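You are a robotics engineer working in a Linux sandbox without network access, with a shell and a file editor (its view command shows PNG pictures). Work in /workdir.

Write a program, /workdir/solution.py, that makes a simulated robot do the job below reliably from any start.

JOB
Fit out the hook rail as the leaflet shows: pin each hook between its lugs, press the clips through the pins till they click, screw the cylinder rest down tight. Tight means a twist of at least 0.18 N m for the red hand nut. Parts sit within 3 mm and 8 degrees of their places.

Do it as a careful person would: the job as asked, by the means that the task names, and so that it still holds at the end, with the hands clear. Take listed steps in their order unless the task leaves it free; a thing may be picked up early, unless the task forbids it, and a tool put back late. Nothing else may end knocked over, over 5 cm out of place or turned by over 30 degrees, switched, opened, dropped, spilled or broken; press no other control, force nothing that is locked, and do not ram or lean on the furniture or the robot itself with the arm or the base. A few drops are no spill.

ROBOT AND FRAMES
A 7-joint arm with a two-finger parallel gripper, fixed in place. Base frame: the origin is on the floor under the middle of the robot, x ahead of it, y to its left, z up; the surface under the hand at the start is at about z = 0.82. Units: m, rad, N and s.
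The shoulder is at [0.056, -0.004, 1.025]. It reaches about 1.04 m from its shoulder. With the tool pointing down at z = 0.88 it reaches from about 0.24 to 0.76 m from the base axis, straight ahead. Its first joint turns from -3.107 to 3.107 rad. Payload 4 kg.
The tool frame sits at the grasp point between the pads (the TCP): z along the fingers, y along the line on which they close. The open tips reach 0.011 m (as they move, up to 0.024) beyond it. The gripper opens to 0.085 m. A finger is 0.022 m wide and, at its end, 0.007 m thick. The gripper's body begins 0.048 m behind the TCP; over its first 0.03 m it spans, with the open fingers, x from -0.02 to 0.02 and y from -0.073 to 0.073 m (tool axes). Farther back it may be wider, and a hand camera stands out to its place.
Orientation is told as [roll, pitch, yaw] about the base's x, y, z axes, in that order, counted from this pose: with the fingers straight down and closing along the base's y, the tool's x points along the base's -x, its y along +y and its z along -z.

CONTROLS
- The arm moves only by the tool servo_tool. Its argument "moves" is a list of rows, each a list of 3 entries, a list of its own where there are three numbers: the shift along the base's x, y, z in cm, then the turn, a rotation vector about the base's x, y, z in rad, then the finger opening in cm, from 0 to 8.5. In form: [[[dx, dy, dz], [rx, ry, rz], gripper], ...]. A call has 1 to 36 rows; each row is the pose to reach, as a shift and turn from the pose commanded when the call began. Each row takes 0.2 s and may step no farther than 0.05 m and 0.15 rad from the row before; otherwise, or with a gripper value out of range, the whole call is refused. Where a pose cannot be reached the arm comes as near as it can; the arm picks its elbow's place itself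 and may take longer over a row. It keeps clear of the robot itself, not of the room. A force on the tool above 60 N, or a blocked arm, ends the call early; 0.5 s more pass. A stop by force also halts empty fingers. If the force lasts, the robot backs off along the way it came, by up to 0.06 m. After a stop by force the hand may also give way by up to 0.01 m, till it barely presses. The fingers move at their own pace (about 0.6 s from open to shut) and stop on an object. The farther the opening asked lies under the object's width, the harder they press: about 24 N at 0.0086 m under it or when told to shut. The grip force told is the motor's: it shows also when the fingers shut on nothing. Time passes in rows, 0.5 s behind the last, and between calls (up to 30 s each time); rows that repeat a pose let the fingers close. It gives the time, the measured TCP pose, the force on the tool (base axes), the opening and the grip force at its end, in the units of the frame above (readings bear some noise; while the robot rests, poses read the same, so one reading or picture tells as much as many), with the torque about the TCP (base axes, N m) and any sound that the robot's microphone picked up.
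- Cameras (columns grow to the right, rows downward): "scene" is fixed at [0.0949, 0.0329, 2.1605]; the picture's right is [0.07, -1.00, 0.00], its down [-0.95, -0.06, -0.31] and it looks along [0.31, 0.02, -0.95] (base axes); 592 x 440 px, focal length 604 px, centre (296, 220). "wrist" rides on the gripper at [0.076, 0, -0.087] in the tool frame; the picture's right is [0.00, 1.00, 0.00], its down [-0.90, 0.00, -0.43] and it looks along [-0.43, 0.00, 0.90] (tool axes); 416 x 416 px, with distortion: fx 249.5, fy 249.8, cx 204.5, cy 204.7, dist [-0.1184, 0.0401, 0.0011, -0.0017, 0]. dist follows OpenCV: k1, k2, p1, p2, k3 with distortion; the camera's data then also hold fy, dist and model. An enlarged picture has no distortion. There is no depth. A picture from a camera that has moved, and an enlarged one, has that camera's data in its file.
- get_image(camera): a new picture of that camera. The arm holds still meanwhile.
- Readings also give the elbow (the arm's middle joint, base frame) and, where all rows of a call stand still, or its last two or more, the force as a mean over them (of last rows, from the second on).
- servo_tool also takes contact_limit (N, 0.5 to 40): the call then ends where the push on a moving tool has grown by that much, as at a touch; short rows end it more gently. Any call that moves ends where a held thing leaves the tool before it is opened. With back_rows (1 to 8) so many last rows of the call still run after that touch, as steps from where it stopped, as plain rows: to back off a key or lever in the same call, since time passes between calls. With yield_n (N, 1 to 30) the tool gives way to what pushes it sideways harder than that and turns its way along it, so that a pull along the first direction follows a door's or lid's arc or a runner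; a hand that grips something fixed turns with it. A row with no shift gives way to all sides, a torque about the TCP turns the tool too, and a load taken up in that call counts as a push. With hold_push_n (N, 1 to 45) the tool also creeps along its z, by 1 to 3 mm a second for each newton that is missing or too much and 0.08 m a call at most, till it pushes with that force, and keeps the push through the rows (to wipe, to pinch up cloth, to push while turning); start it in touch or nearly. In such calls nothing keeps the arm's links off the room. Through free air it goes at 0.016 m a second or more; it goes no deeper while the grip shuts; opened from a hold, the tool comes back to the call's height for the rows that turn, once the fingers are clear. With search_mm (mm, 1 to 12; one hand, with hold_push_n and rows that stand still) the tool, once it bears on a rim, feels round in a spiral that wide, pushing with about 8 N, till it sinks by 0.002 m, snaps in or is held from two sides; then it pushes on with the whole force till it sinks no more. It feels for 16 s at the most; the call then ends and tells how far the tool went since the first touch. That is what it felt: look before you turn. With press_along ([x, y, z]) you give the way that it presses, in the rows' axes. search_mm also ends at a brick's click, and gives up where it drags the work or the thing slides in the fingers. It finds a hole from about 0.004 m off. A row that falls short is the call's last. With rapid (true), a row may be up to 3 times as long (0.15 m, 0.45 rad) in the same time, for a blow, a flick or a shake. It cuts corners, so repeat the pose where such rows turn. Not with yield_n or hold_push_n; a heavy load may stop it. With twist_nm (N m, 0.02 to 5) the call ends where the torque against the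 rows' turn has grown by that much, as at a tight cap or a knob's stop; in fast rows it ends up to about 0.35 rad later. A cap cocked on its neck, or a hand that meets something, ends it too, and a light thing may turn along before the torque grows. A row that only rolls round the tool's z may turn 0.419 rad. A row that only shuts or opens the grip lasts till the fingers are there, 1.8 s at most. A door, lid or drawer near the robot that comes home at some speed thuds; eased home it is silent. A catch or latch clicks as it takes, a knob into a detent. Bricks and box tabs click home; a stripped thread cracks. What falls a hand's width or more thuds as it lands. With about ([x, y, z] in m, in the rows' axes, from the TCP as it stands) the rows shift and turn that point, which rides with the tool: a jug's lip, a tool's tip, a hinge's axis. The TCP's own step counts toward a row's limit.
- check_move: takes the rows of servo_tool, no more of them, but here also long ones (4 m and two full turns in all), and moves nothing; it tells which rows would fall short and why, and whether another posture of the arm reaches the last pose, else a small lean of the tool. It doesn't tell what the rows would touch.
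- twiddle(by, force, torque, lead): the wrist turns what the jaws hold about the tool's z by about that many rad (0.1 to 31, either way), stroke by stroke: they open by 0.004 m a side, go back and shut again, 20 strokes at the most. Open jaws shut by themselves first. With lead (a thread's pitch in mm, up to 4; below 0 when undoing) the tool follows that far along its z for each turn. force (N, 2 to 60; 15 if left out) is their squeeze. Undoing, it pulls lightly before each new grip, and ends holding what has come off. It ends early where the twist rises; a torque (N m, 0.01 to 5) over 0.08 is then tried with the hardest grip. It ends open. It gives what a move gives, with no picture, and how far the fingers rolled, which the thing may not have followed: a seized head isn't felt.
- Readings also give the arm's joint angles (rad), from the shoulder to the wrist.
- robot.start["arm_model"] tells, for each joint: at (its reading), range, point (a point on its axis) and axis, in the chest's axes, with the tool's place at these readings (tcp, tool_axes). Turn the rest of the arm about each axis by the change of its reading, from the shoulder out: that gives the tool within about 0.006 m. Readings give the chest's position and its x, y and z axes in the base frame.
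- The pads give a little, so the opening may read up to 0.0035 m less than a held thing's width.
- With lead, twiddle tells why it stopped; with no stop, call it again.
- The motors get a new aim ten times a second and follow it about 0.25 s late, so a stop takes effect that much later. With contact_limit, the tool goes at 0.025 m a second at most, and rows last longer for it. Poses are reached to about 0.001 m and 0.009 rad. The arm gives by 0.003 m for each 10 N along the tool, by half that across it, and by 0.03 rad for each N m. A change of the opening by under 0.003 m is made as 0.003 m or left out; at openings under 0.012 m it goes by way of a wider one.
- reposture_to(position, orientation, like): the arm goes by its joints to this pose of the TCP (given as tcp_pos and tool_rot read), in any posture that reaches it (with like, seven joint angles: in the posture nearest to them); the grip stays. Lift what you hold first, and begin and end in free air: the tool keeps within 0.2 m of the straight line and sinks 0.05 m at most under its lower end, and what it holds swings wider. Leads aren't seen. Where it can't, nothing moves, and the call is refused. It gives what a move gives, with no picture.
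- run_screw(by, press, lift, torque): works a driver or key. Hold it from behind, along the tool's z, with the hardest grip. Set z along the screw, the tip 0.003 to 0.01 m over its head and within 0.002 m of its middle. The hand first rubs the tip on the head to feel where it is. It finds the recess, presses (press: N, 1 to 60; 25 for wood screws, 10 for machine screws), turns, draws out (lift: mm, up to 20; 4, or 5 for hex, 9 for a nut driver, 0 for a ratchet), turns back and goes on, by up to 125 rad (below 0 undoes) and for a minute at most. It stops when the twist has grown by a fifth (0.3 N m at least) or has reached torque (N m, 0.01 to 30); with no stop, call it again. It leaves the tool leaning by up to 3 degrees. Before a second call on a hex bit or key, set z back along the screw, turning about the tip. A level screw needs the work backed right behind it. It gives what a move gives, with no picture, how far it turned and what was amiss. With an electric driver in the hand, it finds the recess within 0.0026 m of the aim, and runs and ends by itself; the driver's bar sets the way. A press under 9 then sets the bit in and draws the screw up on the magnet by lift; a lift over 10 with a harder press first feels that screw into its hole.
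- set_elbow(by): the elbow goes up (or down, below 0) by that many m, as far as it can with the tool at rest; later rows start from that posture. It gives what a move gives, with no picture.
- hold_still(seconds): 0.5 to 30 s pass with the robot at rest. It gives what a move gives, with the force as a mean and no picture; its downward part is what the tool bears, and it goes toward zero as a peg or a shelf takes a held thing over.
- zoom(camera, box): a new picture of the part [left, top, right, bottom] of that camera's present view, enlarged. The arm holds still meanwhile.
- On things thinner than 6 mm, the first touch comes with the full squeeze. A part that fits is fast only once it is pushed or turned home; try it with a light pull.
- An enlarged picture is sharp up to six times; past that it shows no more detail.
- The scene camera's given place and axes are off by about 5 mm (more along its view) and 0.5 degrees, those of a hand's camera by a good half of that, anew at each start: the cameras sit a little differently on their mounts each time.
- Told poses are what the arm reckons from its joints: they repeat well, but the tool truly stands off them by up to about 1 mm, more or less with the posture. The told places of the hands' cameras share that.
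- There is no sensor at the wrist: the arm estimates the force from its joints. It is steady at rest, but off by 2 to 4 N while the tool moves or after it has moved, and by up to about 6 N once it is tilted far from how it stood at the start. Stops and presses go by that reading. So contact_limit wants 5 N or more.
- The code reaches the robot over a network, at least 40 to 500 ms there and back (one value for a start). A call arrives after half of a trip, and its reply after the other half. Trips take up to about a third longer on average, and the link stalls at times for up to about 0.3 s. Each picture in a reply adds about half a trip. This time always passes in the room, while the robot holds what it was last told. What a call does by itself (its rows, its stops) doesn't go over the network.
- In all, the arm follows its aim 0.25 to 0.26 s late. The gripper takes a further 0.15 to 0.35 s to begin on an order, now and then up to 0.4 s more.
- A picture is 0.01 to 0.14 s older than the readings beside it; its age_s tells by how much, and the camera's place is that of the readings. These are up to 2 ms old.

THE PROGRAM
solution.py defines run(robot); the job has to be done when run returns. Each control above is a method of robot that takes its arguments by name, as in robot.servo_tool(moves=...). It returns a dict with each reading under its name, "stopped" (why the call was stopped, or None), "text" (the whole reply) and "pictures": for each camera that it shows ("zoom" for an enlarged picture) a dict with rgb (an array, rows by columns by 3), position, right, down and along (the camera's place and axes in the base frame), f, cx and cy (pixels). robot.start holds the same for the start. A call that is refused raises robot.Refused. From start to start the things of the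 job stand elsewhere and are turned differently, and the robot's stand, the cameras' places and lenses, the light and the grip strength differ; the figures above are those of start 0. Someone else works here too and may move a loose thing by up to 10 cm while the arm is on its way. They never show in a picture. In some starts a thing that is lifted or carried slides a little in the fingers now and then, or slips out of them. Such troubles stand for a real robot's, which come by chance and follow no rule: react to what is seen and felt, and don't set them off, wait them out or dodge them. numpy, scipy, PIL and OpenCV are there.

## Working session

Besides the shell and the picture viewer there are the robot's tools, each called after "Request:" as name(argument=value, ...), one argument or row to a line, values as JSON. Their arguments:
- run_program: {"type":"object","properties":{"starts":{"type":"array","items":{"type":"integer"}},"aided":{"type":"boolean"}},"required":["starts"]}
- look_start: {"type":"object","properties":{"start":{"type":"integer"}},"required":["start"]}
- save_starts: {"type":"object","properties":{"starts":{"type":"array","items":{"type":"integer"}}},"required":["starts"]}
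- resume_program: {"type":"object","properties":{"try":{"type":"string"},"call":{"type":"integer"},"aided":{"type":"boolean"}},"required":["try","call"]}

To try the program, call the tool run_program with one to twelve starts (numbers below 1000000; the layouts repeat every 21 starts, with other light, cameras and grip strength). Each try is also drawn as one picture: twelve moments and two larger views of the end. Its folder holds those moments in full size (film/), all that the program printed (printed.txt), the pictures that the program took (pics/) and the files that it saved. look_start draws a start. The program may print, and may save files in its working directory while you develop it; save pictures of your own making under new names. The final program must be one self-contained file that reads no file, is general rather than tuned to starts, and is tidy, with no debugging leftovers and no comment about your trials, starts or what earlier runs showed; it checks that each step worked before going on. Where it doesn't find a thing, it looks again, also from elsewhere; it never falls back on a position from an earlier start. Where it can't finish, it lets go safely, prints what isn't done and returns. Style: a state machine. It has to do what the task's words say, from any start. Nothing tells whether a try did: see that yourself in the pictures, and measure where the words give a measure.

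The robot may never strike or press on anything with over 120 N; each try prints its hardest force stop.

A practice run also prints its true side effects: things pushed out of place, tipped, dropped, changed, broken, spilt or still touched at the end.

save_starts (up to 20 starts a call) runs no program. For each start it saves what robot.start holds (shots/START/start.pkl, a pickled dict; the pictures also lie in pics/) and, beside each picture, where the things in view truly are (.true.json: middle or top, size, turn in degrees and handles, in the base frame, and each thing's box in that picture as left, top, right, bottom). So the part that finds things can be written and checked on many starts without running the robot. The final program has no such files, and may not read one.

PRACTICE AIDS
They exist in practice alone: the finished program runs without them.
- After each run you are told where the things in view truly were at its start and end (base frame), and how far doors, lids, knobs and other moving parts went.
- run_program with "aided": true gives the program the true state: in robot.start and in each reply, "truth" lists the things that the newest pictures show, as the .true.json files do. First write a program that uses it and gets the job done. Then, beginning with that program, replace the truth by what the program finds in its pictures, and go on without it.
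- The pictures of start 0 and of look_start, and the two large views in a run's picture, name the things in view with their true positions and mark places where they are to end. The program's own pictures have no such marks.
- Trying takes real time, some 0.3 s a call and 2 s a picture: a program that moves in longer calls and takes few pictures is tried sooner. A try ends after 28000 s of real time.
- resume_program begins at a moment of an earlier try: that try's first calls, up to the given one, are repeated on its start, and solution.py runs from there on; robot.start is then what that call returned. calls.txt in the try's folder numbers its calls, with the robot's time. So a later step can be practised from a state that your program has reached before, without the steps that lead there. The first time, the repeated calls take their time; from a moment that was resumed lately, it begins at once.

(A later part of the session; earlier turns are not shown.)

Request:
run_program(
  starts=[1,2,3,4,5,6,8,11,14,15,17,18],
  aided=true,
)

```text
start 1: the program ran to its end; ended at 18 s after 17 calls; force stops 0; side effects: none; picture: runs/009_start1/film.png
truly, at the start (base frame, m): cylinder hook middle [0.039, 0.536, 0.873], turned -47.0 degrees; clevis pin middle [0.345, 0.259, 0.832], turned 104.0 degrees; hose hook middle [-0.005, 0.585, 0.865], turned -47.0 degrees; clevis pin middle [0.436, 0.216, 0.845], turned 59.0 degrees; cylinder rest middle [0.191, 0.396, 0.828], turned 110.0 degrees; hitch clip middle [0.476, 0.176, 0.852], turned -31.0 degrees; hitch clip middle [0.505, 0.223, 0.852], turned -31.0 degrees; red hand nut middle [0.364, 0.353, 0.83], turned -61.0 degrees; hook block middle [0.023, 0.566, 0.829], turned -47.0 degrees
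truly, at the end (base frame, m): cylinder hook middle [0.039, 0.536, 0.873], turned -47.0 degrees; clevis pin middle [0.345, 0.259, 0.832], turned 104.0 degrees; hose hook middle [-0.005, 0.585, 0.865], turned -47.0 degrees; clevis pin middle [0.436, 0.216, 0.845], turned 59.0 degrees; cylinder rest middle [0.191, 0.396, 0.828], turned 110.0 degrees; hitch clip middle [0.476, 0.176, 0.852], turned -31.0 degrees; hitch clip middle [0.505, 0.223, 0.852], turned -31.0 degrees; red hand nut middle [0.364, 0.353, 0.83], turned -61.0 degrees; leaflet middle [0.515, 0.518, 0.953], turned -47.0 degrees; hook block middle [0.023, 0.566, 0.829], turned -47.0 degrees
calib 85.2 0.7617479562759399 [-1.17  2.91  3.33  0.26  0.09  0.03]

start 2: the program ran to its end; ended at 24 s after 17 calls; force stops 0; side effects: none; picture: runs/009_start2/film.png
truly, at the start (base frame, m): cylinder hook middle [0.094, 0.512, 0.873], turned -83.0 degrees; clevis pin middle [0.448, 0.259, 0.83], turned 74.0 degrees; hose hook middle [0.088, 0.578, 0.865], turned -83.0 degrees; clevis pin middle [0.49, 0.155, 0.845], turned 25.0 degrees; cylinder rest middle [0.32, 0.387, 0.828], turned -80.0 degrees; hitch clip middle [0.501, 0.1, 0.852], turned -65.0 degrees; hitch clip middle [0.552, 0.124, 0.852], turned -65.0 degrees; red hand nut middle [0.388, 0.497, 0.83], turned 161.0 degrees; pin block middle [0.494, 0.157, 0.832], turned -65.0 degrees; leaflet middle [0.498, 0.613, 0.953], turned -52.0 degrees
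truly, at the end (base frame, m): cylinder hook middle [0.094, 0.512, 0.873], turned -83.0 degrees; clevis pin middle [0.448, 0.259, 0.83], turned 74.0 degrees; hose hook middle [0.088, 0.578, 0.865], turned -83.0 degrees; clevis pin middle [0.49, 0.155, 0.845], turned 25.0 degrees; cylinder rest middle [0.32, 0.387, 0.828], turned -80.0 degrees; hitch clip middle [0.501, 0.1, 0.852], turned -65.0 degrees; hitch clip middle [0.552, 0.124, 0.852], turned -65.0 degrees; red hand nut middle [0.388, 0.497, 0.83], turned 161.0 degrees; hook block middle [0.099, 0.546, 0.829], turned -83.0 degrees
calib 85.1 0.7686238884925842 [ 0.52 -2.43 -8.03  0.07  0.03 -0.03]

start 3: the program ran to its end; ended at 23 s after 17 calls; force stops 0; side effects: none; picture: runs/009_start3/film.png
truly, at the start (base frame, m): cylinder hook middle [0.511, 0.427, 0.873], turned -53.0 degrees; clevis pin middle [0.67, -0.085, 0.845], turned -30.0 degrees; hose hook middle [0.473, 0.48, 0.865], turned -53.0 degrees; clevis pin middle [0.642, -0.132, 0.845], turned -30.0 degrees; cylinder rest middle [0.475, 0.164, 0.828], turned 45.0 degrees; hitch clip middle [0.602, -0.173, 0.852], turned -120.0 degrees; hitch clip middle [0.651, -0.201, 0.852], turned -120.0 degrees; red hand nut middle [0.683, 0.179, 0.83], turned -61.0 degrees; pin block middle [0.645, -0.134, 0.832], turned -120.0 degrees
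truly, at the end (base frame, m): cylinder hook middle [0.511, 0.427, 0.873], turned -53.0 degrees; clevis pin middle [0.67, -0.085, 0.845], turned -30.0 degrees; hose hook middle [0.473, 0.48, 0.865], turned -53.0 degrees; clevis pin middle [0.642, -0.132, 0.845], turned -30.0 degrees; cylinder rest middle [0.475, 0.164, 0.828], turned 45.0 degrees; hitch clip middle [0.602, -0.173, 0.852], turned -120.0 degrees; hitch clip middle [0.651, -0.201, 0.852], turned -120.0 degrees; red hand nut middle [0.683, 0.179, 0.83], turned -61.0 degrees; hook block middle [0.498, 0.458, 0.829], turned -53.0 degrees
calib 85.2 0.75958251953125 [-0.77  0.31  2.62 -0.13  0.14 -0.12]

start 4: the program ran to its end; ended at 20 s after 17 calls; force stops 0; side effects: none; picture: runs/009_start4/film.png
truly, at the start (base frame, m): cylinder hook middle [0.671, 0.158, 0.873], turned -84.0 degrees; clevis pin middle [0.576, -0.196, 0.83], turned 92.0 degrees; hose hook middle [0.665, 0.224, 0.865], turned -84.0 degrees; clevis pin middle [0.554, -0.313, 0.845], turned -27.0 degrees; cylinder rest middle [0.563, -0.014, 0.828], turned -40.0 degrees; red hand nut middle [0.764, -0.331, 0.83], turned 38.0 degrees; hook block middle [0.676, 0.192, 0.829], turned -84.0 degrees
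truly, at the end (base frame, m): cylinder hook middle [0.671, 0.158, 0.873], turned -84.0 degrees; clevis pin middle [0.576, -0.196, 0.83], turned 92.0 degrees; hose hook middle [0.665, 0.224, 0.865], turned -84.0 degrees; clevis pin middle [0.554, -0.313, 0.845], turned -27.0 degrees; cylinder rest middle [0.563, -0.014, 0.828], turned -40.0 degrees; red hand nut middle [0.764, -0.331, 0.83], turned 38.0 degrees; hook block middle [0.676, 0.192, 0.829], turned -84.0 degrees
calib 85.1 0.7781945466995239 [ 1.68 -4.4   0.94  0.13  0.03  0.3 ]

start 5: the program ran to its end; ended at 21 s after 17 calls; force stops 0; side effects: none; picture: runs/009_start5/film.png
truly, at the start (base frame, m): cylinder hook middle [0.105, 0.562, 0.873], turned -55.0 degrees; clevis pin middle [0.543, 0.274, 0.845], turned 64.0 degrees; hose hook middle [0.069, 0.617, 0.865], turned -55.0 degrees; clevis pin middle [0.592, 0.25, 0.845], turned 64.0 degrees; cylinder rest middle [0.344, 0.429, 0.828], turned 65.0 degrees; hitch clip middle [0.636, 0.214, 0.852], turned -26.0 degrees; hitch clip middle [0.66, 0.265, 0.852], turned -26.0 degrees; red hand nut middle [0.541, 0.386, 0.83], turned 142.0 degrees; hook block middle [0.094, 0.594, 0.829], turned -55.0 degrees
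truly, at the end (base frame, m): cylinder hook middle [0.105, 0.562, 0.873], turned -55.0 degrees; clevis pin middle [0.543, 0.274, 0.845], turned 64.0 degrees; hose hook middle [0.069, 0.617, 0.865], turned -55.0 degrees; clevis pin middle [0.592, 0.25, 0.845], turned 64.0 degrees; cylinder rest middle [0.344, 0.429, 0.828], turned 65.0 degrees; hitch clip middle [0.636, 0.214, 0.852], turned -26.0 degrees; hitch clip middle [0.66, 0.265, 0.852], turned -26.0 degrees; red hand nut middle [0.541, 0.386, 0.83], turned 142.0 degrees; hook block middle [0.094, 0.594, 0.829], turned -55.0 degrees
calib 85.1 0.7619144320487976 [ 0.69  0.4  -4.27 -0.17 -0.33  0.2 ]

start 6: the program ran to its end; ended at 25 s after 17 calls; force stops 0; side effects: none; picture: runs/009_start6/film.png
truly, at the start (base frame, m): cylinder hook middle [0.217, 0.542, 0.873], turned -14.0 degrees; clevis pin middle [0.413, 0.224, 0.834], turned -63.0 degrees; hose hook middle [0.153, 0.559, 0.865], turned -14.0 degrees; clevis pin middle [0.502, 0.199, 0.845], turned 67.0 degrees; cylinder rest middle [0.318, 0.399, 0.828], turned 2.0 degrees; hitch clip middle [0.547, 0.165, 0.852], turned -23.0 degrees; hitch clip middle [0.569, 0.217, 0.852], turned -23.0 degrees; red hand nut middle [0.478, 0.477, 0.83], turned 134.0 degrees; hook block middle [0.187, 0.558, 0.829], turned -14.0 degrees
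truly, at the end (base frame, m): cylinder hook middle [0.217, 0.542, 0.873], turned -14.0 degrees; clevis pin middle [0.413, 0.224, 0.834], turned -63.0 degrees; hose hook middle [0.153, 0.559, 0.865], turned -14.0 degrees; clevis pin middle [0.502, 0.199, 0.845], turned 67.0 degrees; cylinder rest middle [0.318, 0.399, 0.828], turned 2.0 degrees; hitch clip middle [0.547, 0.165, 0.852], turned -23.0 degrees; hitch clip middle [0.569, 0.217, 0.852], turned -23.0 degrees; red hand nut middle [0.478, 0.477, 0.83], turned 134.0 degrees; hook block middle [0.187, 0.558, 0.829], turned -14.0 degrees
calib 85.1 0.7596749663352966 [-1.91  0.74  3.18 -0.08 -0.17 -0.08]

start 8: the program ran to its end; ended at 22 s after 17 calls; force stops 0; side effects: none; picture: runs/009_start8/film.png
truly, at the start (base frame, m): cylinder hook middle [0.652, 0.019, 0.873], turned -134.0 degrees; clevis pin middle [0.471, -0.434, 0.827], turned -96.0 degrees; hose hook middle [0.699, 0.066, 0.865], turned -134.0 degrees; clevis pin middle [0.35, -0.432, 0.845], turned -82.0 degrees; cylinder rest middle [0.585, -0.116, 0.828], turned -145.0 degrees; red hand nut middle [0.502, -0.174, 0.83], turned 78.0 degrees; hook block middle [0.681, 0.037, 0.829], turned -134.0 degrees
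truly, at the end (base frame, m): cylinder hook middle [0.652, 0.019, 0.873], turned -134.0 degrees; clevis pin middle [0.471, -0.434, 0.827], turned -96.0 degrees; hose hook middle [0.699, 0.066, 0.865], turned -134.0 degrees; clevis pin middle [0.35, -0.432, 0.845], turned -82.0 degrees; cylinder rest middle [0.585, -0.116, 0.828], turned -145.0 degrees; red hand nut middle [0.502, -0.174, 0.83], turned 78.0 degrees; hook block middle [0.681, 0.037, 0.829], turned -134.0 degrees
calib 85.1 0.7604679465293884 [ 1.   -0.61 -5.63 -0.14 -0.21 -0.22]

start 11: the program ran to its end; ended at 22 s after 17 calls; force stops 0; side effects: none; picture: runs/009_start11/film.png
truly, at the start (base frame, m): cylinder hook middle [0.251, 0.645, 0.873], turned -48.0 degrees; clevis pin middle [0.486, 0.257, 0.836], turned 56.0 degrees; hose hook middle [0.208, 0.695, 0.865], turned -48.0 degrees; clevis pin middle [0.553, 0.218, 0.845], turned 48.0 degrees; cylinder rest middle [0.328, 0.396, 0.828], turned -17.0 degrees; hitch clip middle [0.585, 0.171, 0.852], turned -42.0 degrees; hitch clip middle [0.622, 0.212, 0.852], turned -42.0 degrees; red hand nut middle [0.172, 0.347, 0.83], turned -92.0 degrees
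truly, at the end (base frame, m): cylinder hook middle [0.251, 0.645, 0.873], turned -48.0 degrees; clevis pin middle [0.486, 0.257, 0.836], turned 56.0 degrees; hose hook middle [0.208, 0.695, 0.865], turned -48.0 degrees; clevis pin middle [0.553, 0.218, 0.845], turned 48.0 degrees; cylinder rest middle [0.328, 0.396, 0.828], turned -17.0 degrees; hitch clip middle [0.585, 0.171, 0.852], turned -42.0 degrees; hitch clip middle [0.622, 0.212, 0.852], turned -42.0 degrees; red hand nut middle [0.172, 0.347, 0.83], turned -92.0 degrees; hook block middle [0.236, 0.675, 0.829], turned -48.0 degrees
calib 85.1 0.7696236371994019 [ 2.16  3.   -2.12  0.09  0.03  0.09]

start 14: the program ran to its end; ended at 19 s after 17 calls; force stops 0; side effects: none; picture: runs/009_start14/film.png
truly, at the start (base frame, m): cylinder hook middle [0.086, 0.491, 0.873], turned -64.0 degrees; clevis pin middle [0.406, 0.309, 0.826], turned 135.0 degrees; hose hook middle [0.059, 0.551, 0.865], turned -64.0 degrees; clevis pin middle [0.628, 0.271, 0.845], turned 73.0 degrees; cylinder rest middle [0.249, 0.472, 0.828], turned 11.0 degrees; hitch clip middle [0.676, 0.242, 0.852], turned -17.0 degrees; hitch clip middle [0.692, 0.295, 0.852], turned -17.0 degrees; red hand nut middle [0.294, 0.372, 0.83], turned 2.0 degrees; hook block middle [0.08, 0.525, 0.829], turned -64.0 degrees
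truly, at the end (base frame, m): cylinder hook middle [0.086, 0.491, 0.873], turned -64.0 degrees; clevis pin middle [0.406, 0.309, 0.826], turned 135.0 degrees; hose hook middle [0.059, 0.551, 0.865], turned -64.0 degrees; clevis pin middle [0.628, 0.271, 0.845], turned 73.0 degrees; cylinder rest middle [0.249, 0.472, 0.828], turned 11.0 degrees; hitch clip middle [0.676, 0.242, 0.852], turned -17.0 degrees; hitch clip middle [0.692, 0.295, 0.852], turned -17.0 degrees; red hand nut middle [0.294, 0.372, 0.83], turned 2.0 degrees; hook block middle [0.08, 0.525, 0.829], turned -64.0 degrees
calib 85.2 0.7528464794158936 [-1.59 -2.12  2.82  0.25 -0.21 -0.16]

start 15: the program ran to its end; ended at 20 s after 17 calls; force stops 0; side effects: none; picture: runs/009_start15/film.png
truly, at the start (base frame, m): cylinder hook middle [0.658, 0.041, 0.873], turned -135.0 degrees; clevis pin middle [0.4, -0.484, 0.845], turned -34.0 degrees; hose hook middle [0.706, 0.087, 0.865], turned -135.0 degrees; clevis pin middle [0.369, -0.529, 0.845], turned -34.0 degrees; cylinder rest middle [0.568, -0.094, 0.828], turned -124.0 degrees; hitch clip middle [0.327, -0.567, 0.852], turned -124.0 degrees; hitch clip middle [0.373, -0.599, 0.852], turned -124.0 degrees; red hand nut middle [0.419, -0.156, 0.83], turned -77.0 degrees; pin block middle [0.373, -0.532, 0.832], turned -124.0 degrees
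truly, at the end (base frame, m): cylinder hook middle [0.658, 0.041, 0.873], turned -135.0 degrees; clevis pin middle [0.4, -0.484, 0.845], turned -34.0 degrees; hose hook middle [0.706, 0.087, 0.865], turned -135.0 degrees; clevis pin middle [0.369, -0.529, 0.845], turned -34.0 degrees; cylinder rest middle [0.568, -0.094, 0.828], turned -124.0 degrees; hitch clip middle [0.327, -0.567, 0.852], turned -124.0 degrees; hitch clip middle [0.373, -0.599, 0.852], turned -124.0 degrees; red hand nut middle [0.419, -0.156, 0.83], turned -77.0 degrees; leaflet middle [0.765, -0.316, 0.953], turned -121.0 degrees; hook block middle [0.688, 0.058, 0.829], turned -135.0 degrees
calib 85.1 0.7740567922592163 [ 0.35  0.39 -0.38 -0.2   0.33 -0.28]

start 17: the program ran to its end; ended at 24 s after 17 calls; force stops 0; side effects: none; picture: runs/009_start17/film.png
truly, at the start (base frame, m): cylinder hook middle [0.224, 0.541, 0.873], turned -37.0 degrees; clevis pin middle [0.551, 0.267, 0.828], turned -155.0 degrees; hose hook middle [0.172, 0.582, 0.865], turned -37.0 degrees; clevis pin middle [0.602, 0.122, 0.845], turned -154.0 degrees; cylinder rest middle [0.378, 0.342, 0.828], turned 151.0 degrees; hitch clip middle [0.625, 0.074, 0.852], turned -68.0 degrees; hitch clip middle [0.677, 0.095, 0.852], turned -68.0 degrees; red hand nut middle [0.627, 0.301, 0.83], turned -87.0 degrees; hook block middle [0.203, 0.568, 0.829], turned -37.0 degrees
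truly, at the end (base frame, m): cylinder hook middle [0.224, 0.541, 0.873], turned -37.0 degrees; clevis pin middle [0.551, 0.267, 0.828], turned -155.0 degrees; hose hook middle [0.172, 0.582, 0.865], turned -37.0 degrees; clevis pin middle [0.602, 0.122, 0.845], turned -154.0 degrees; cylinder rest middle [0.378, 0.342, 0.828], turned 151.0 degrees; hitch clip middle [0.625, 0.074, 0.852], turned -68.0 degrees; hitch clip middle [0.677, 0.095, 0.852], turned -68.0 degrees; red hand nut middle [0.627, 0.301, 0.83], turned -87.0 degrees; hook block middle [0.203, 0.568, 0.829], turned -37.0 degrees
calib 85.1 0.7654421329498291 [-1.84  0.54  1.63  0.19 -0.08 -0.03]

start 18: the program ran to its end; ended at 19 s after 17 calls; force stops 0; side effects: none; picture: runs/009_start18/film.png
truly, at the start (base frame, m): cylinder hook middle [0.162, 0.656, 0.873], turned -21.0 degrees; clevis pin middle [0.391, 0.292, 0.832], turned 92.0 degrees; hose hook middle [0.101, 0.681, 0.865], turned -21.0 degrees; clevis pin middle [0.42, 0.203, 0.833], turned 88.0 degrees; cylinder rest middle [0.333, 0.402, 0.828], turned -6.0 degrees; red hand nut middle [0.608, 0.262, 0.83], turned -70.0 degrees; hook block middle [0.134, 0.676, 0.829], turned -21.0 degrees
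truly, at the end (base frame, m): cylinder hook middle [0.162, 0.656, 0.873], turned -21.0 degrees; clevis pin middle [0.391, 0.292, 0.832], turned 92.0 degrees; hose hook middle [0.101, 0.681, 0.865], turned -21.0 degrees; clevis pin middle [0.42, 0.203, 0.833], turned 88.0 degrees; cylinder rest middle [0.333, 0.402, 0.828], turned -6.0 degrees; red hand nut middle [0.608, 0.262, 0.83], turned -70.0 degrees; hook block middle [0.134, 0.676, 0.829], turned -21.0 degrees
calib 85.2 0.7492079734802246 [-5.17  0.16 -3.73 -0.19 -0.08 -0.04]
```

```bash
cd /workdir && ls -la . dev tmp runs | head -120 && cat dev/mk.sh && cat dev/a_core.py
```

```text
.:
total 68
drwxr-xr-x  8 agent agent  4096 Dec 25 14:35 .
drwxr-xr-x 22 root  root   4096 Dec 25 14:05 ..
drwxr-xr-x  2 agent agent  4096 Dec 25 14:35 dev
drwxr-xr-x  2 agent agent  4096 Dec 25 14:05 pics
drwxr-xr-x 21 agent agent  4096 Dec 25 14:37 runs
drwxr-xr-x 22 agent agent  4096 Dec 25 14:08 shots
-rw-r--r--  1 agent agent 30892 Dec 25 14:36 solution.py
drwxr-xr-x  3 agent agent  4096 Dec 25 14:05 start0
drwxr-xr-x  2 agent agent  4096 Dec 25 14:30 tmp

dev:
total 96
drwxr-xr-x 2 agent agent  4096 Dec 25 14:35 .
drwxr-xr-x 8 agent agent  4096 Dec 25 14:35 ..
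-rw-r--r-- 1 agent agent 13552 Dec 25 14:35 a_core.py
-rw-r--r-- 1 agent agent  8221 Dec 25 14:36 b_models.py
-rw-r--r-- 1 agent agent  4527 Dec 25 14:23 ba.py
-rw-r--r-- 1 agent agent  1941 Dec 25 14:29 ba2.py
-rw-r--r-- 1 agent agent  1126 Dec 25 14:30 ba3.py
-rw-r--r-- 1 agent agent  8243 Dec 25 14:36 c_arm.py
-rw-r--r-- 1 agent agent  5868 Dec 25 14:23 calib.py
-rw-r--r-- 1 agent agent  1028 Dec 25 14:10 e1.py
-rw-r--r-- 1 agent agent  2157 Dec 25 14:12 e2.py
-rw-r--r-- 1 agent agent  2614 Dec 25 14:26 e3.py
-rw-r--r-- 1 agent agent  3923 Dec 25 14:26 lib0.py
-rwxr-xr-x 1 agent agent   197 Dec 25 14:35 mk.sh
-rw-r--r-- 1 agent agent   876 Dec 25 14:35 x1.py

runs:
total 84
drwxr-xr-x 21 agent agent 4096 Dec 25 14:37 .
drwxr-xr-x  8 agent agent 4096 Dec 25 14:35 ..
drwxr-xr-x  3 agent agent 4096 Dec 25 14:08 002_start1
drwxr-xr-x  4 agent agent 4096 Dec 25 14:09 003_start5
drwxr-xr-x  4 agent agent 4096 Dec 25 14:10 004_start0
drwxr-xr-x  4 agent agent 4096 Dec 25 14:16 005_start0
drwxr-xr-x  4 agent agent 4096 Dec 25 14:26 006_start0
drwxr-xr-x  4 agent agent 4096 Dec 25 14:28 007_start0
drwxr-xr-x  4 agent agent 4096 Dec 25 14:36 008_start0
drwxr-xr-x  4 agent agent 4096 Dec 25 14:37 009_start1
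drwxr-xr-x  4 agent agent 4096 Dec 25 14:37 009_start11
drwxr-xr-x  4 agent agent 4096 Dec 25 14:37 009_start14
drwxr-xr-x  4 agent agent 4096 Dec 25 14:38 009_start15
drwxr-xr-x  4 agent agent 4096 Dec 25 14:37 009_start17
drwxr-xr-x  4 agent agent 4096 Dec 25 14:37 009_start18
drwxr-xr-x  4 agent agent 4096 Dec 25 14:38 009_start2
drwxr-xr-x  4 agent agent 4096 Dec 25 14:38 009_start3
drwxr-xr-x  4 agent agent 4096 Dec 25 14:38 009_start4
drwxr-xr-x  4 agent agent 4096 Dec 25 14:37 009_start5
drwxr-xr-x  4 agent agent 4096 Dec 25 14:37 009_start6
drwxr-xr-x  4 agent agent 4096 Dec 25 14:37 009_start8

tmp:
total 66568
drwxr-xr-x 2 agent agent     4096 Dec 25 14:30 .
drwxr-xr-x 8 agent agent     4096 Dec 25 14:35 ..
-rw-r--r-- 1 agent agent  2586926 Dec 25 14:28 a.png
-rw-r--r-- 1 agent agent  1774666 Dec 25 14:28 b.png
-rw-r--r-- 1 agent agent    23140 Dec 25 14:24 ba.pkl
-rw-r--r-- 1 agent agent 35854961 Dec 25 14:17 d0.pkl
-rw-r--r-- 1 agent agent 15348221 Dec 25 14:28 d1.pkl
-rw-r--r-- 1 agent agent  2325726 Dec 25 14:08 m_scene_0.png
-rw-r--r-- 1 agent agent  2301063 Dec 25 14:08 m_scene_12.png
-rw-r--r-- 1 agent agent   752843 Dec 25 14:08 m_scene_18.png
-rw-r--r-- 1 agent agent  2239394 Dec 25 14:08 m_scene_6.png
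-rw-r--r-- 1 agent agent  2919688 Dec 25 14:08 m_wrist_0.png
-rw-r--r-- 1 agent agent  1993180 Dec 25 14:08 m_wrist_12.png
-rw-r--r-- 1 agent agent     1222 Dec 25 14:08 mont.py
-rw-r--r-- 1 agent agent      711 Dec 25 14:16 show.py
-rw-r--r-- 1 agent agent      471 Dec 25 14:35 t.py
-rw-r--r-- 1 agent agent      547 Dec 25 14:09 tile.py
-rw-r--r-- 1 agent agent     3186 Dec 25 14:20 tri.py
#!/bin/sh
cd /workdir; cat dev/a_core.py dev/b_models.py dev/c_arm.py $(ls dev/d_find.py dev/e_job.py 2>/dev/null) "$@" > solution.py; python3 -c "import ast;ast.parse(open('solution.py').read())"
from functools import lru_cache

import cv2
import numpy as np
from scipy.spatial.transform import Rotation

MM = 1e-3
DEG = np.pi / 180
X, Y, Z = np.eye(3)


# ---------------------------------------------------------------- poses (4 x 4 matrices)

def shift(x=0.0, y=0.0, z=0.0):
    T = np.eye(4)
    T[:3, 3] = x, y, z
    return T


def turn(vector):
    T = np.eye(4)
    T[:3, :3] = Rotation.from_rotvec(vector).as_matrix()
    return T


def mm(x=0.0, y=0.0, z=0.0):
    return shift(x * MM, y * MM, z * MM)


def placed(x, y, z, yaw):
    return shift(x, y, z) @ turn(Z * yaw)


def inv(T):
    return np.linalg.inv(T)


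def apply(T, points):
    return np.asarray(points) @ T[:3, :3].T + T[:3, 3]


def rotvec(T):
    return Rotation.from_matrix(T[:3, :3]).as_rotvec()


def nudge(d):
    """The pose of a small shift d[:3] and turn d[3:]."""
    return shift(*d[:3]) @ turn(d[3:])


def offset(A, B):
    """Shift and turn that lead from pose A to pose B, in the axes of A."""
    D = inv(A) @ B
    return np.r_[D[:3, 3], rotvec(D)]


def heading(T):
    return np.arctan2(T[1, 0], T[0, 0])


def unit(v):
    return v / (np.linalg.norm(v, axis=-1, keepdims=True) + 1e-12)


def spread(x, y, z, roll, pitch, yaw):
    """Standard deviations of a pose, given in mm and degrees."""
    return np.array([x * MM, y * MM, z * MM, roll * DEG, pitch * DEG, yaw * DEG])


# ---------------------------------------------------------------- solids (built in mm, as lists of faces)

def face(loop, normal=None):
    loop = np.asarray(loop, float)
    if normal is None:
        normal = unit(np.cross(loop - loop[0], np.roll(loop, -1, 0) - loop[0]).sum(0))
    return loop, np.asarray(normal, float)


def arc(cx, cy, r, start=0.0, stop=360.0, n=24):
    t = np.linspace(start, stop, n, endpoint=abs(stop - start) < 360) * DEG
    return [(cx + r * np.cos(a), cy + r * np.sin(a)) for a in t]


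def skin(rings, caps=True):
    """Faces between successive closed rings of points; each ring runs counter-clockwise about the way onward."""
    rings = np.asarray(rings, float)
    n = rings.shape[1]
    faces = [face([a[i], a[(i + 1) % n], b[(i + 1) % n], b[i]])
             for a, b in zip(rings, rings[1:]) for i in range(n)]
    return faces + ([face(rings[0][::-1]), face(rings[-1])] if caps else [])


def lift(outline, axis, level):
    """Points of an outline in the plane across an axis (0: y, z; 1: z, x; 2: x, y)."""
    points = np.c_[np.full(len(outline), float(level)), np.asarray(outline, float)]
    return np.roll(points, axis, axis=1)


def prism(outline, axis, low, high, holes=()):
    faces = []
    for k, loop in enumerate([outline, *holes]):
        loop = np.asarray(loop, float)
        if (cv2.contourArea(loop.astype(np.float32), True) > 0) == (k > 0):
            loop = loop[::-1]
        a, b = lift(loop, axis, low), lift(loop, axis, high)
        faces += skin([a, b], False) + [face(a[::-1], -np.eye(3)[axis]), face(b, np.eye(3)[axis])]
    return faces


def rectangle(x0, x1, y0, y1):
    return [(x0, y0), (x1, y0), (x1, y1), (x0, y1)]


def box(x0, x1, y0, y1, z0, z1):
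    return prism(rectangle(x0, x1, y0, y1), 2, z0, z1)


def lathe(profile, axis, centre=(0, 0), n=24):
    return skin([lift(arc(*centre, r, n=n), axis, level) for level, r in profile])


def wire(path, radius, n=10):
    """A round wire along a path in the y, z plane."""
    points = lift(path, 0, 0)
    along = unit(np.diff(points, axis=0))
    along = unit(np.vstack([along[:1], along[:-1] + along[1:], along[-1:]]))
    ring = np.array(arc(0, 0, radius, n=n))
    return skin([p + ring[:, :1] * X + ring[:, 1:] * np.cross(t, X) for p, t in zip(points, along)])


def moved(faces, x=0.0, y=0.0, z=0.0, mirror=False):
    sign = np.array([-1.0 if mirror else 1.0, 1, 1])
    return [((loop + (x, y, z))[::int(sign[0])] * sign, normal * sign) for loop, normal in faces]


class Model:
    """The edges of a solid, to be matched with pictures, and its triangles, which hide edges."""

    def __init__(self, faces, plain=()):
        edges, triangles = {}, []
        for loop, normal in faces:
            for a, b in zip(loop, np.roll(loop, -1, 0)):
                ka, kb = tuple(np.round(a, 3)), tuple(np.round(b, 3))
                if ka != kb:
                    edges.setdefault((min(ka, kb), max(ka, kb)), [a, b]).append(normal)
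        for loop, normal in [*faces, *plain]:
            triangles += [(loop[0], a, b, normal) for a, b in zip(loop[1:], loop[2:])]
        edges = np.array([e[:4] for e in edges.values() if len(e) >= 4]).reshape(-1, 4, 3)
        self.a, self.b, self.n1, self.n2 = edges[:, 0] * MM, edges[:, 1] * MM, edges[:, 2], edges[:, 3]
        self.sharp = (self.n1 * self.n2).sum(1) < np.cos(38 * DEG)
        triangles = np.array(triangles)
        self.corners, self.normals = triangles[:, :3] * MM, triangles[:, 3]
        self.points = np.unique(self.corners.reshape(-1, 3), axis=0)
        self.centre = (self.points.min(0) + self.points.max(0)) / 2
        self.radius = np.linalg.norm(self.points - self.centre, axis=1).max()

    def edge_points(self, eye, step):
        """Points along the edges that face the eye, their directions, and which of them are on the outline."""
        f1, f2 = ((eye - self.a) * self.n1).sum(1) > 0, ((eye - self.a) * self.n2).sum(1) > 0
        keep = np.flatnonzero((f1 != f2) | (self.sharp & f1))
        way = self.b[keep] - self.a[keep]
        ends = np.cumsum(np.linalg.norm(way, axis=1))
        s = np.arange(step / 2, ends[-1], step)
        i = np.searchsorted(ends, s)
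        along = unit(way[i])
        return self.b[keep][i] - along * (ends[i] - s)[:, None], along, (f1 != f2)[keep][i]

    def hides(self, eye, points):
        """Which of the points the solid hides from the eye. Fans of triangles count with their sign."""
        c = self.corners[((eye - self.corners[:, 0]) * self.normals).sum(1) > 0] - eye
        rays = (points - eye).astype(np.float32)
        sides = [np.cross(c[:, k], c[:, (k + 1) % 3]) for k in range(3)]
        volume = (sides[0] * c[:, 2]).sum(1)
        sign = np.sign(volume)
        u, v, w = (rays @ (s * sign[:, None]).T.astype(np.float32) for s in sides)
        nearer = 1 - 0.25 * MM / np.linalg.norm(rays, axis=1, keepdims=True)
        hit = (u > 0) & (v > 0) & (w > 0) & (np.abs(volume) < (u + v + w) * nearer)
        return hit @ -sign > 0.5


# ---------------------------------------------------------------- pictures

class View:
    """A picture without distortion and the pose of its camera (axes: right, down, along)."""

    def __init__(self, picture, mount=np.eye(4)):
        self.f, self.centre = picture["f"], np.array([picture["cx"], picture["cy"]]) - PIXEL_ORIGIN
        self.rgb = np.ascontiguousarray(picture["rgb"])
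        told = shift(*picture["position"])
        axes = np.array([picture["right"], picture["down"], picture["along"]]).T
        told[:3, :3] = Rotation.from_matrix(axes).as_matrix()
        self.told, self.pose = told, told @ mount
        self.size = np.array(self.rgb.shape[1::-1])
        self.tone = np.log(cv2.GaussianBlur(self.rgb.astype(np.float32), (0, 0), 0.9) + 25)
        self.occluders = []

    @property
    def eye(self):
        return self.pose[:3, 3]

    def project(self, points):
        q = (np.asarray(points) - self.eye) @ self.pose[:3, :3]
        return q[..., :2] / np.maximum(q[..., 2:], 1e-3) * self.f + self.centre

    def ray(self, pixels):
        q = (np.asarray(pixels, float) - self.centre) / self.f
        return unit(np.concatenate([q, np.ones_like(q[..., :1])], -1) @ self.pose[:3, :3].T)

    def on_level(self, pixels, z):
        d = self.ray(pixels)
        return self.eye + d * (z - self.eye[2]) / d[..., 2:]

    def inside(self, pixels, margin=3):
        return ((pixels > margin) & (pixels < self.size - 1 - margin)).all(-1)

    def pixel(self, point):
        """The width of a pixel at a point."""
        return max((point - self.eye) @ self.pose[:3, 2], 0.02) / self.f


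PIXEL_ORIGIN = 0.5


def sample(image, pixels):
    grid = pixels.reshape(len(pixels), -1, 2).astype(np.float32)
    values = cv2.remap(image, grid, None, cv2.INTER_LINEAR, borderMode=cv2.BORDER_REPLICATE)
    return values.reshape(pixels.shape[:-1] + image.shape[2:])


class Outline:
    """The visible edge points of a model in a view, and how they move across their edges with its pose."""

    def __init__(self, view, model, T, others=(), gap=4.0):
        self.view = view
        eye = apply(inv(T), view.eye)
        nearest = apply(T, model.centre)
        self.scale = view.pixel(nearest)
        local, along, rim = model.edge_points(eye, gap * self.scale)
        points = apply(T, local)
        pixels = view.project(points)
        tangent = view.project(points + along @ T[:3, :3].T * 0.1 * MM) - pixels
        keep = np.flatnonzero(view.inside(pixels) & (np.linalg.norm(tangent, axis=1) * self.scale > 0.025 * MM))
        for solid, S in [(model, T), *others, *view.occluders]:
            if len(keep):
                keep = keep[~solid.hides(apply(inv(S), view.eye), apply(inv(S), points[keep]))]
        self.local, self.points, self.pixels, self.rim = local[keep], points[keep], pixels[keep], rim[keep]
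        self.tangent = unit(tangent[keep])
        self.normal = self.tangent[:, ::-1] * (1, -1)
        q = (self.points - view.eye) @ view.pose[:3, :3]
        inward = np.c_[self.normal, -(self.normal * q[:, :2]).sum(1) / q[:, 2]] * view.f / q[:, 2:]
        self.gradient = inward @ view.pose[:3, :3].T
        own = self.gradient @ T[:3, :3]
        self.jacobian = np.c_[own, np.cross(self.local, own)]

    def __len__(self):
        return len(self.points)

    def response(self, reach):
        """How much of an edge the picture has at each whole pixel across each point, from -reach to reach."""
        across = np.arange(-reach - 1, reach + 2)[None, :, None] * self.normal[:, None]
        line = sum(sample(self.view.tone, self.pixels[:, None] + across + k * self.tangent[:, None])
                   for k in (-3, -1.5, 0, 1.5, 3)) / 5
        slope = line[:, 2:] - line[:, :-2]
        grey = slope.mean(2, keepdims=True)
        return np.sqrt(grey[..., 0] ** 2 + 4 * ((slope - grey) ** 2).mean(2))

    def peaks(self, reach):
        """Strength (0 to 1) and exact place of the edges found across each point."""
        r = self.response(reach + 1)
        left, mid, right = r[:, :-2], r[:, 1:-1], r[:, 2:]
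        top = (mid > left) & (mid >= right)
        place = np.arange(-reach, reach + 1) + np.where(top, (right - left) / (4 * mid - 2 * left - 2 * right + 1e-9), 0)
        return top * mid ** 2 / (mid ** 2 + 0.045 ** 2), place


def covariance(sigma, frame=np.eye(4)):
    """The covariance of a pose whose errors are independent about a frame that rides with it."""
    A = np.kron(np.eye(2), frame[:3, :3])
    A[:3, 3:] = np.cross(frame[:3, 3], frame[:3, :3].T).T
    return (A * sigma ** 2) @ A.T


class Fit:
    """The pose near a guess at which a model's edges best match the pictures.

    quality is the share of its visible edges that the pictures bear out, and count their number.
    """

    def __init__(self, views, model, guess, prior, others=(), starts=100, rounds=3):
        prior = covariance(prior) if prior.ndim == 1 else prior
        self.pose, self.covariance, self.quality, self.count = guess, prior, 0.0, 0
        self.information = np.linalg.inv(prior)
        random = np.random.default_rng(0)
        for k in range(rounds):
            outlines = [Outline(v, model, self.pose, others) for v in views]
            outlines = [o for o in outlines if len(o) > 3]
            if not outlines:
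                self.quality, self.count = 0.0, 0
                return
            root = np.linalg.cholesky(prior) / 3.5 ** k
            steps = random.normal(size=(max(starts >> 2 * k, 1), 6)) @ root.T
            steps[0] = 0
            self.pose = self.pose @ nudge(self.descend(outlines, root, steps, offset(self.pose, guess)))

    def descend(self, outlines, root, steps, mean):
        """Runs many trial steps downhill on the edges found, and returns the best."""
        J = np.vstack([o.jacobian for o in outlines])
        width = np.linalg.norm(J @ root, axis=1)
        reach = int(min(2.5 * np.percentile(width, 90), 110)) + 5
        strength, place = (np.vstack(a) for a in zip(*(o.peaks(reach) for o in outlines)))
        best = np.argsort(-strength, axis=1)[:, :3 + reach // 8]
        strength, place = (np.take_along_axis(a, best, 1).astype(np.float32) for a in (strength, place))
        pairs = (J[:, :, None] * J[:, None]).reshape(-1, 36)
        for share in (0.45, 0.35, 0.25, 0.17, 0.1, 0.05, 0.02, 0, 0):
            blur = np.maximum(width * share, 1.1).astype(np.float32)
            miss = place - (steps @ J.T).astype(np.float32)[..., None]
            weight = strength * np.exp(-0.5 * (miss / blur[:, None]) ** 2)
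            match = weight.max(2)
            miss = (weight ** 2 * miss).sum(2) / ((weight ** 2).sum(2) + 1e-12)
            weight = match / (4 * blur ** 2)
            H = (weight @ pairs).reshape(-1, 6, 6) + self.information
            pull = (weight * miss) @ J + (mean - steps) @ self.information
            steps = steps + np.linalg.solve(H, pull[..., None])[..., 0]
        k = np.argmax(match.sum(1) / 4 - 0.5 * ((steps - mean) @ self.information * (steps - mean)).sum(1))
        self.quality, self.count, self.covariance = float(match[k].mean()), len(J), np.linalg.inv(H[k])
        return steps[k]
```

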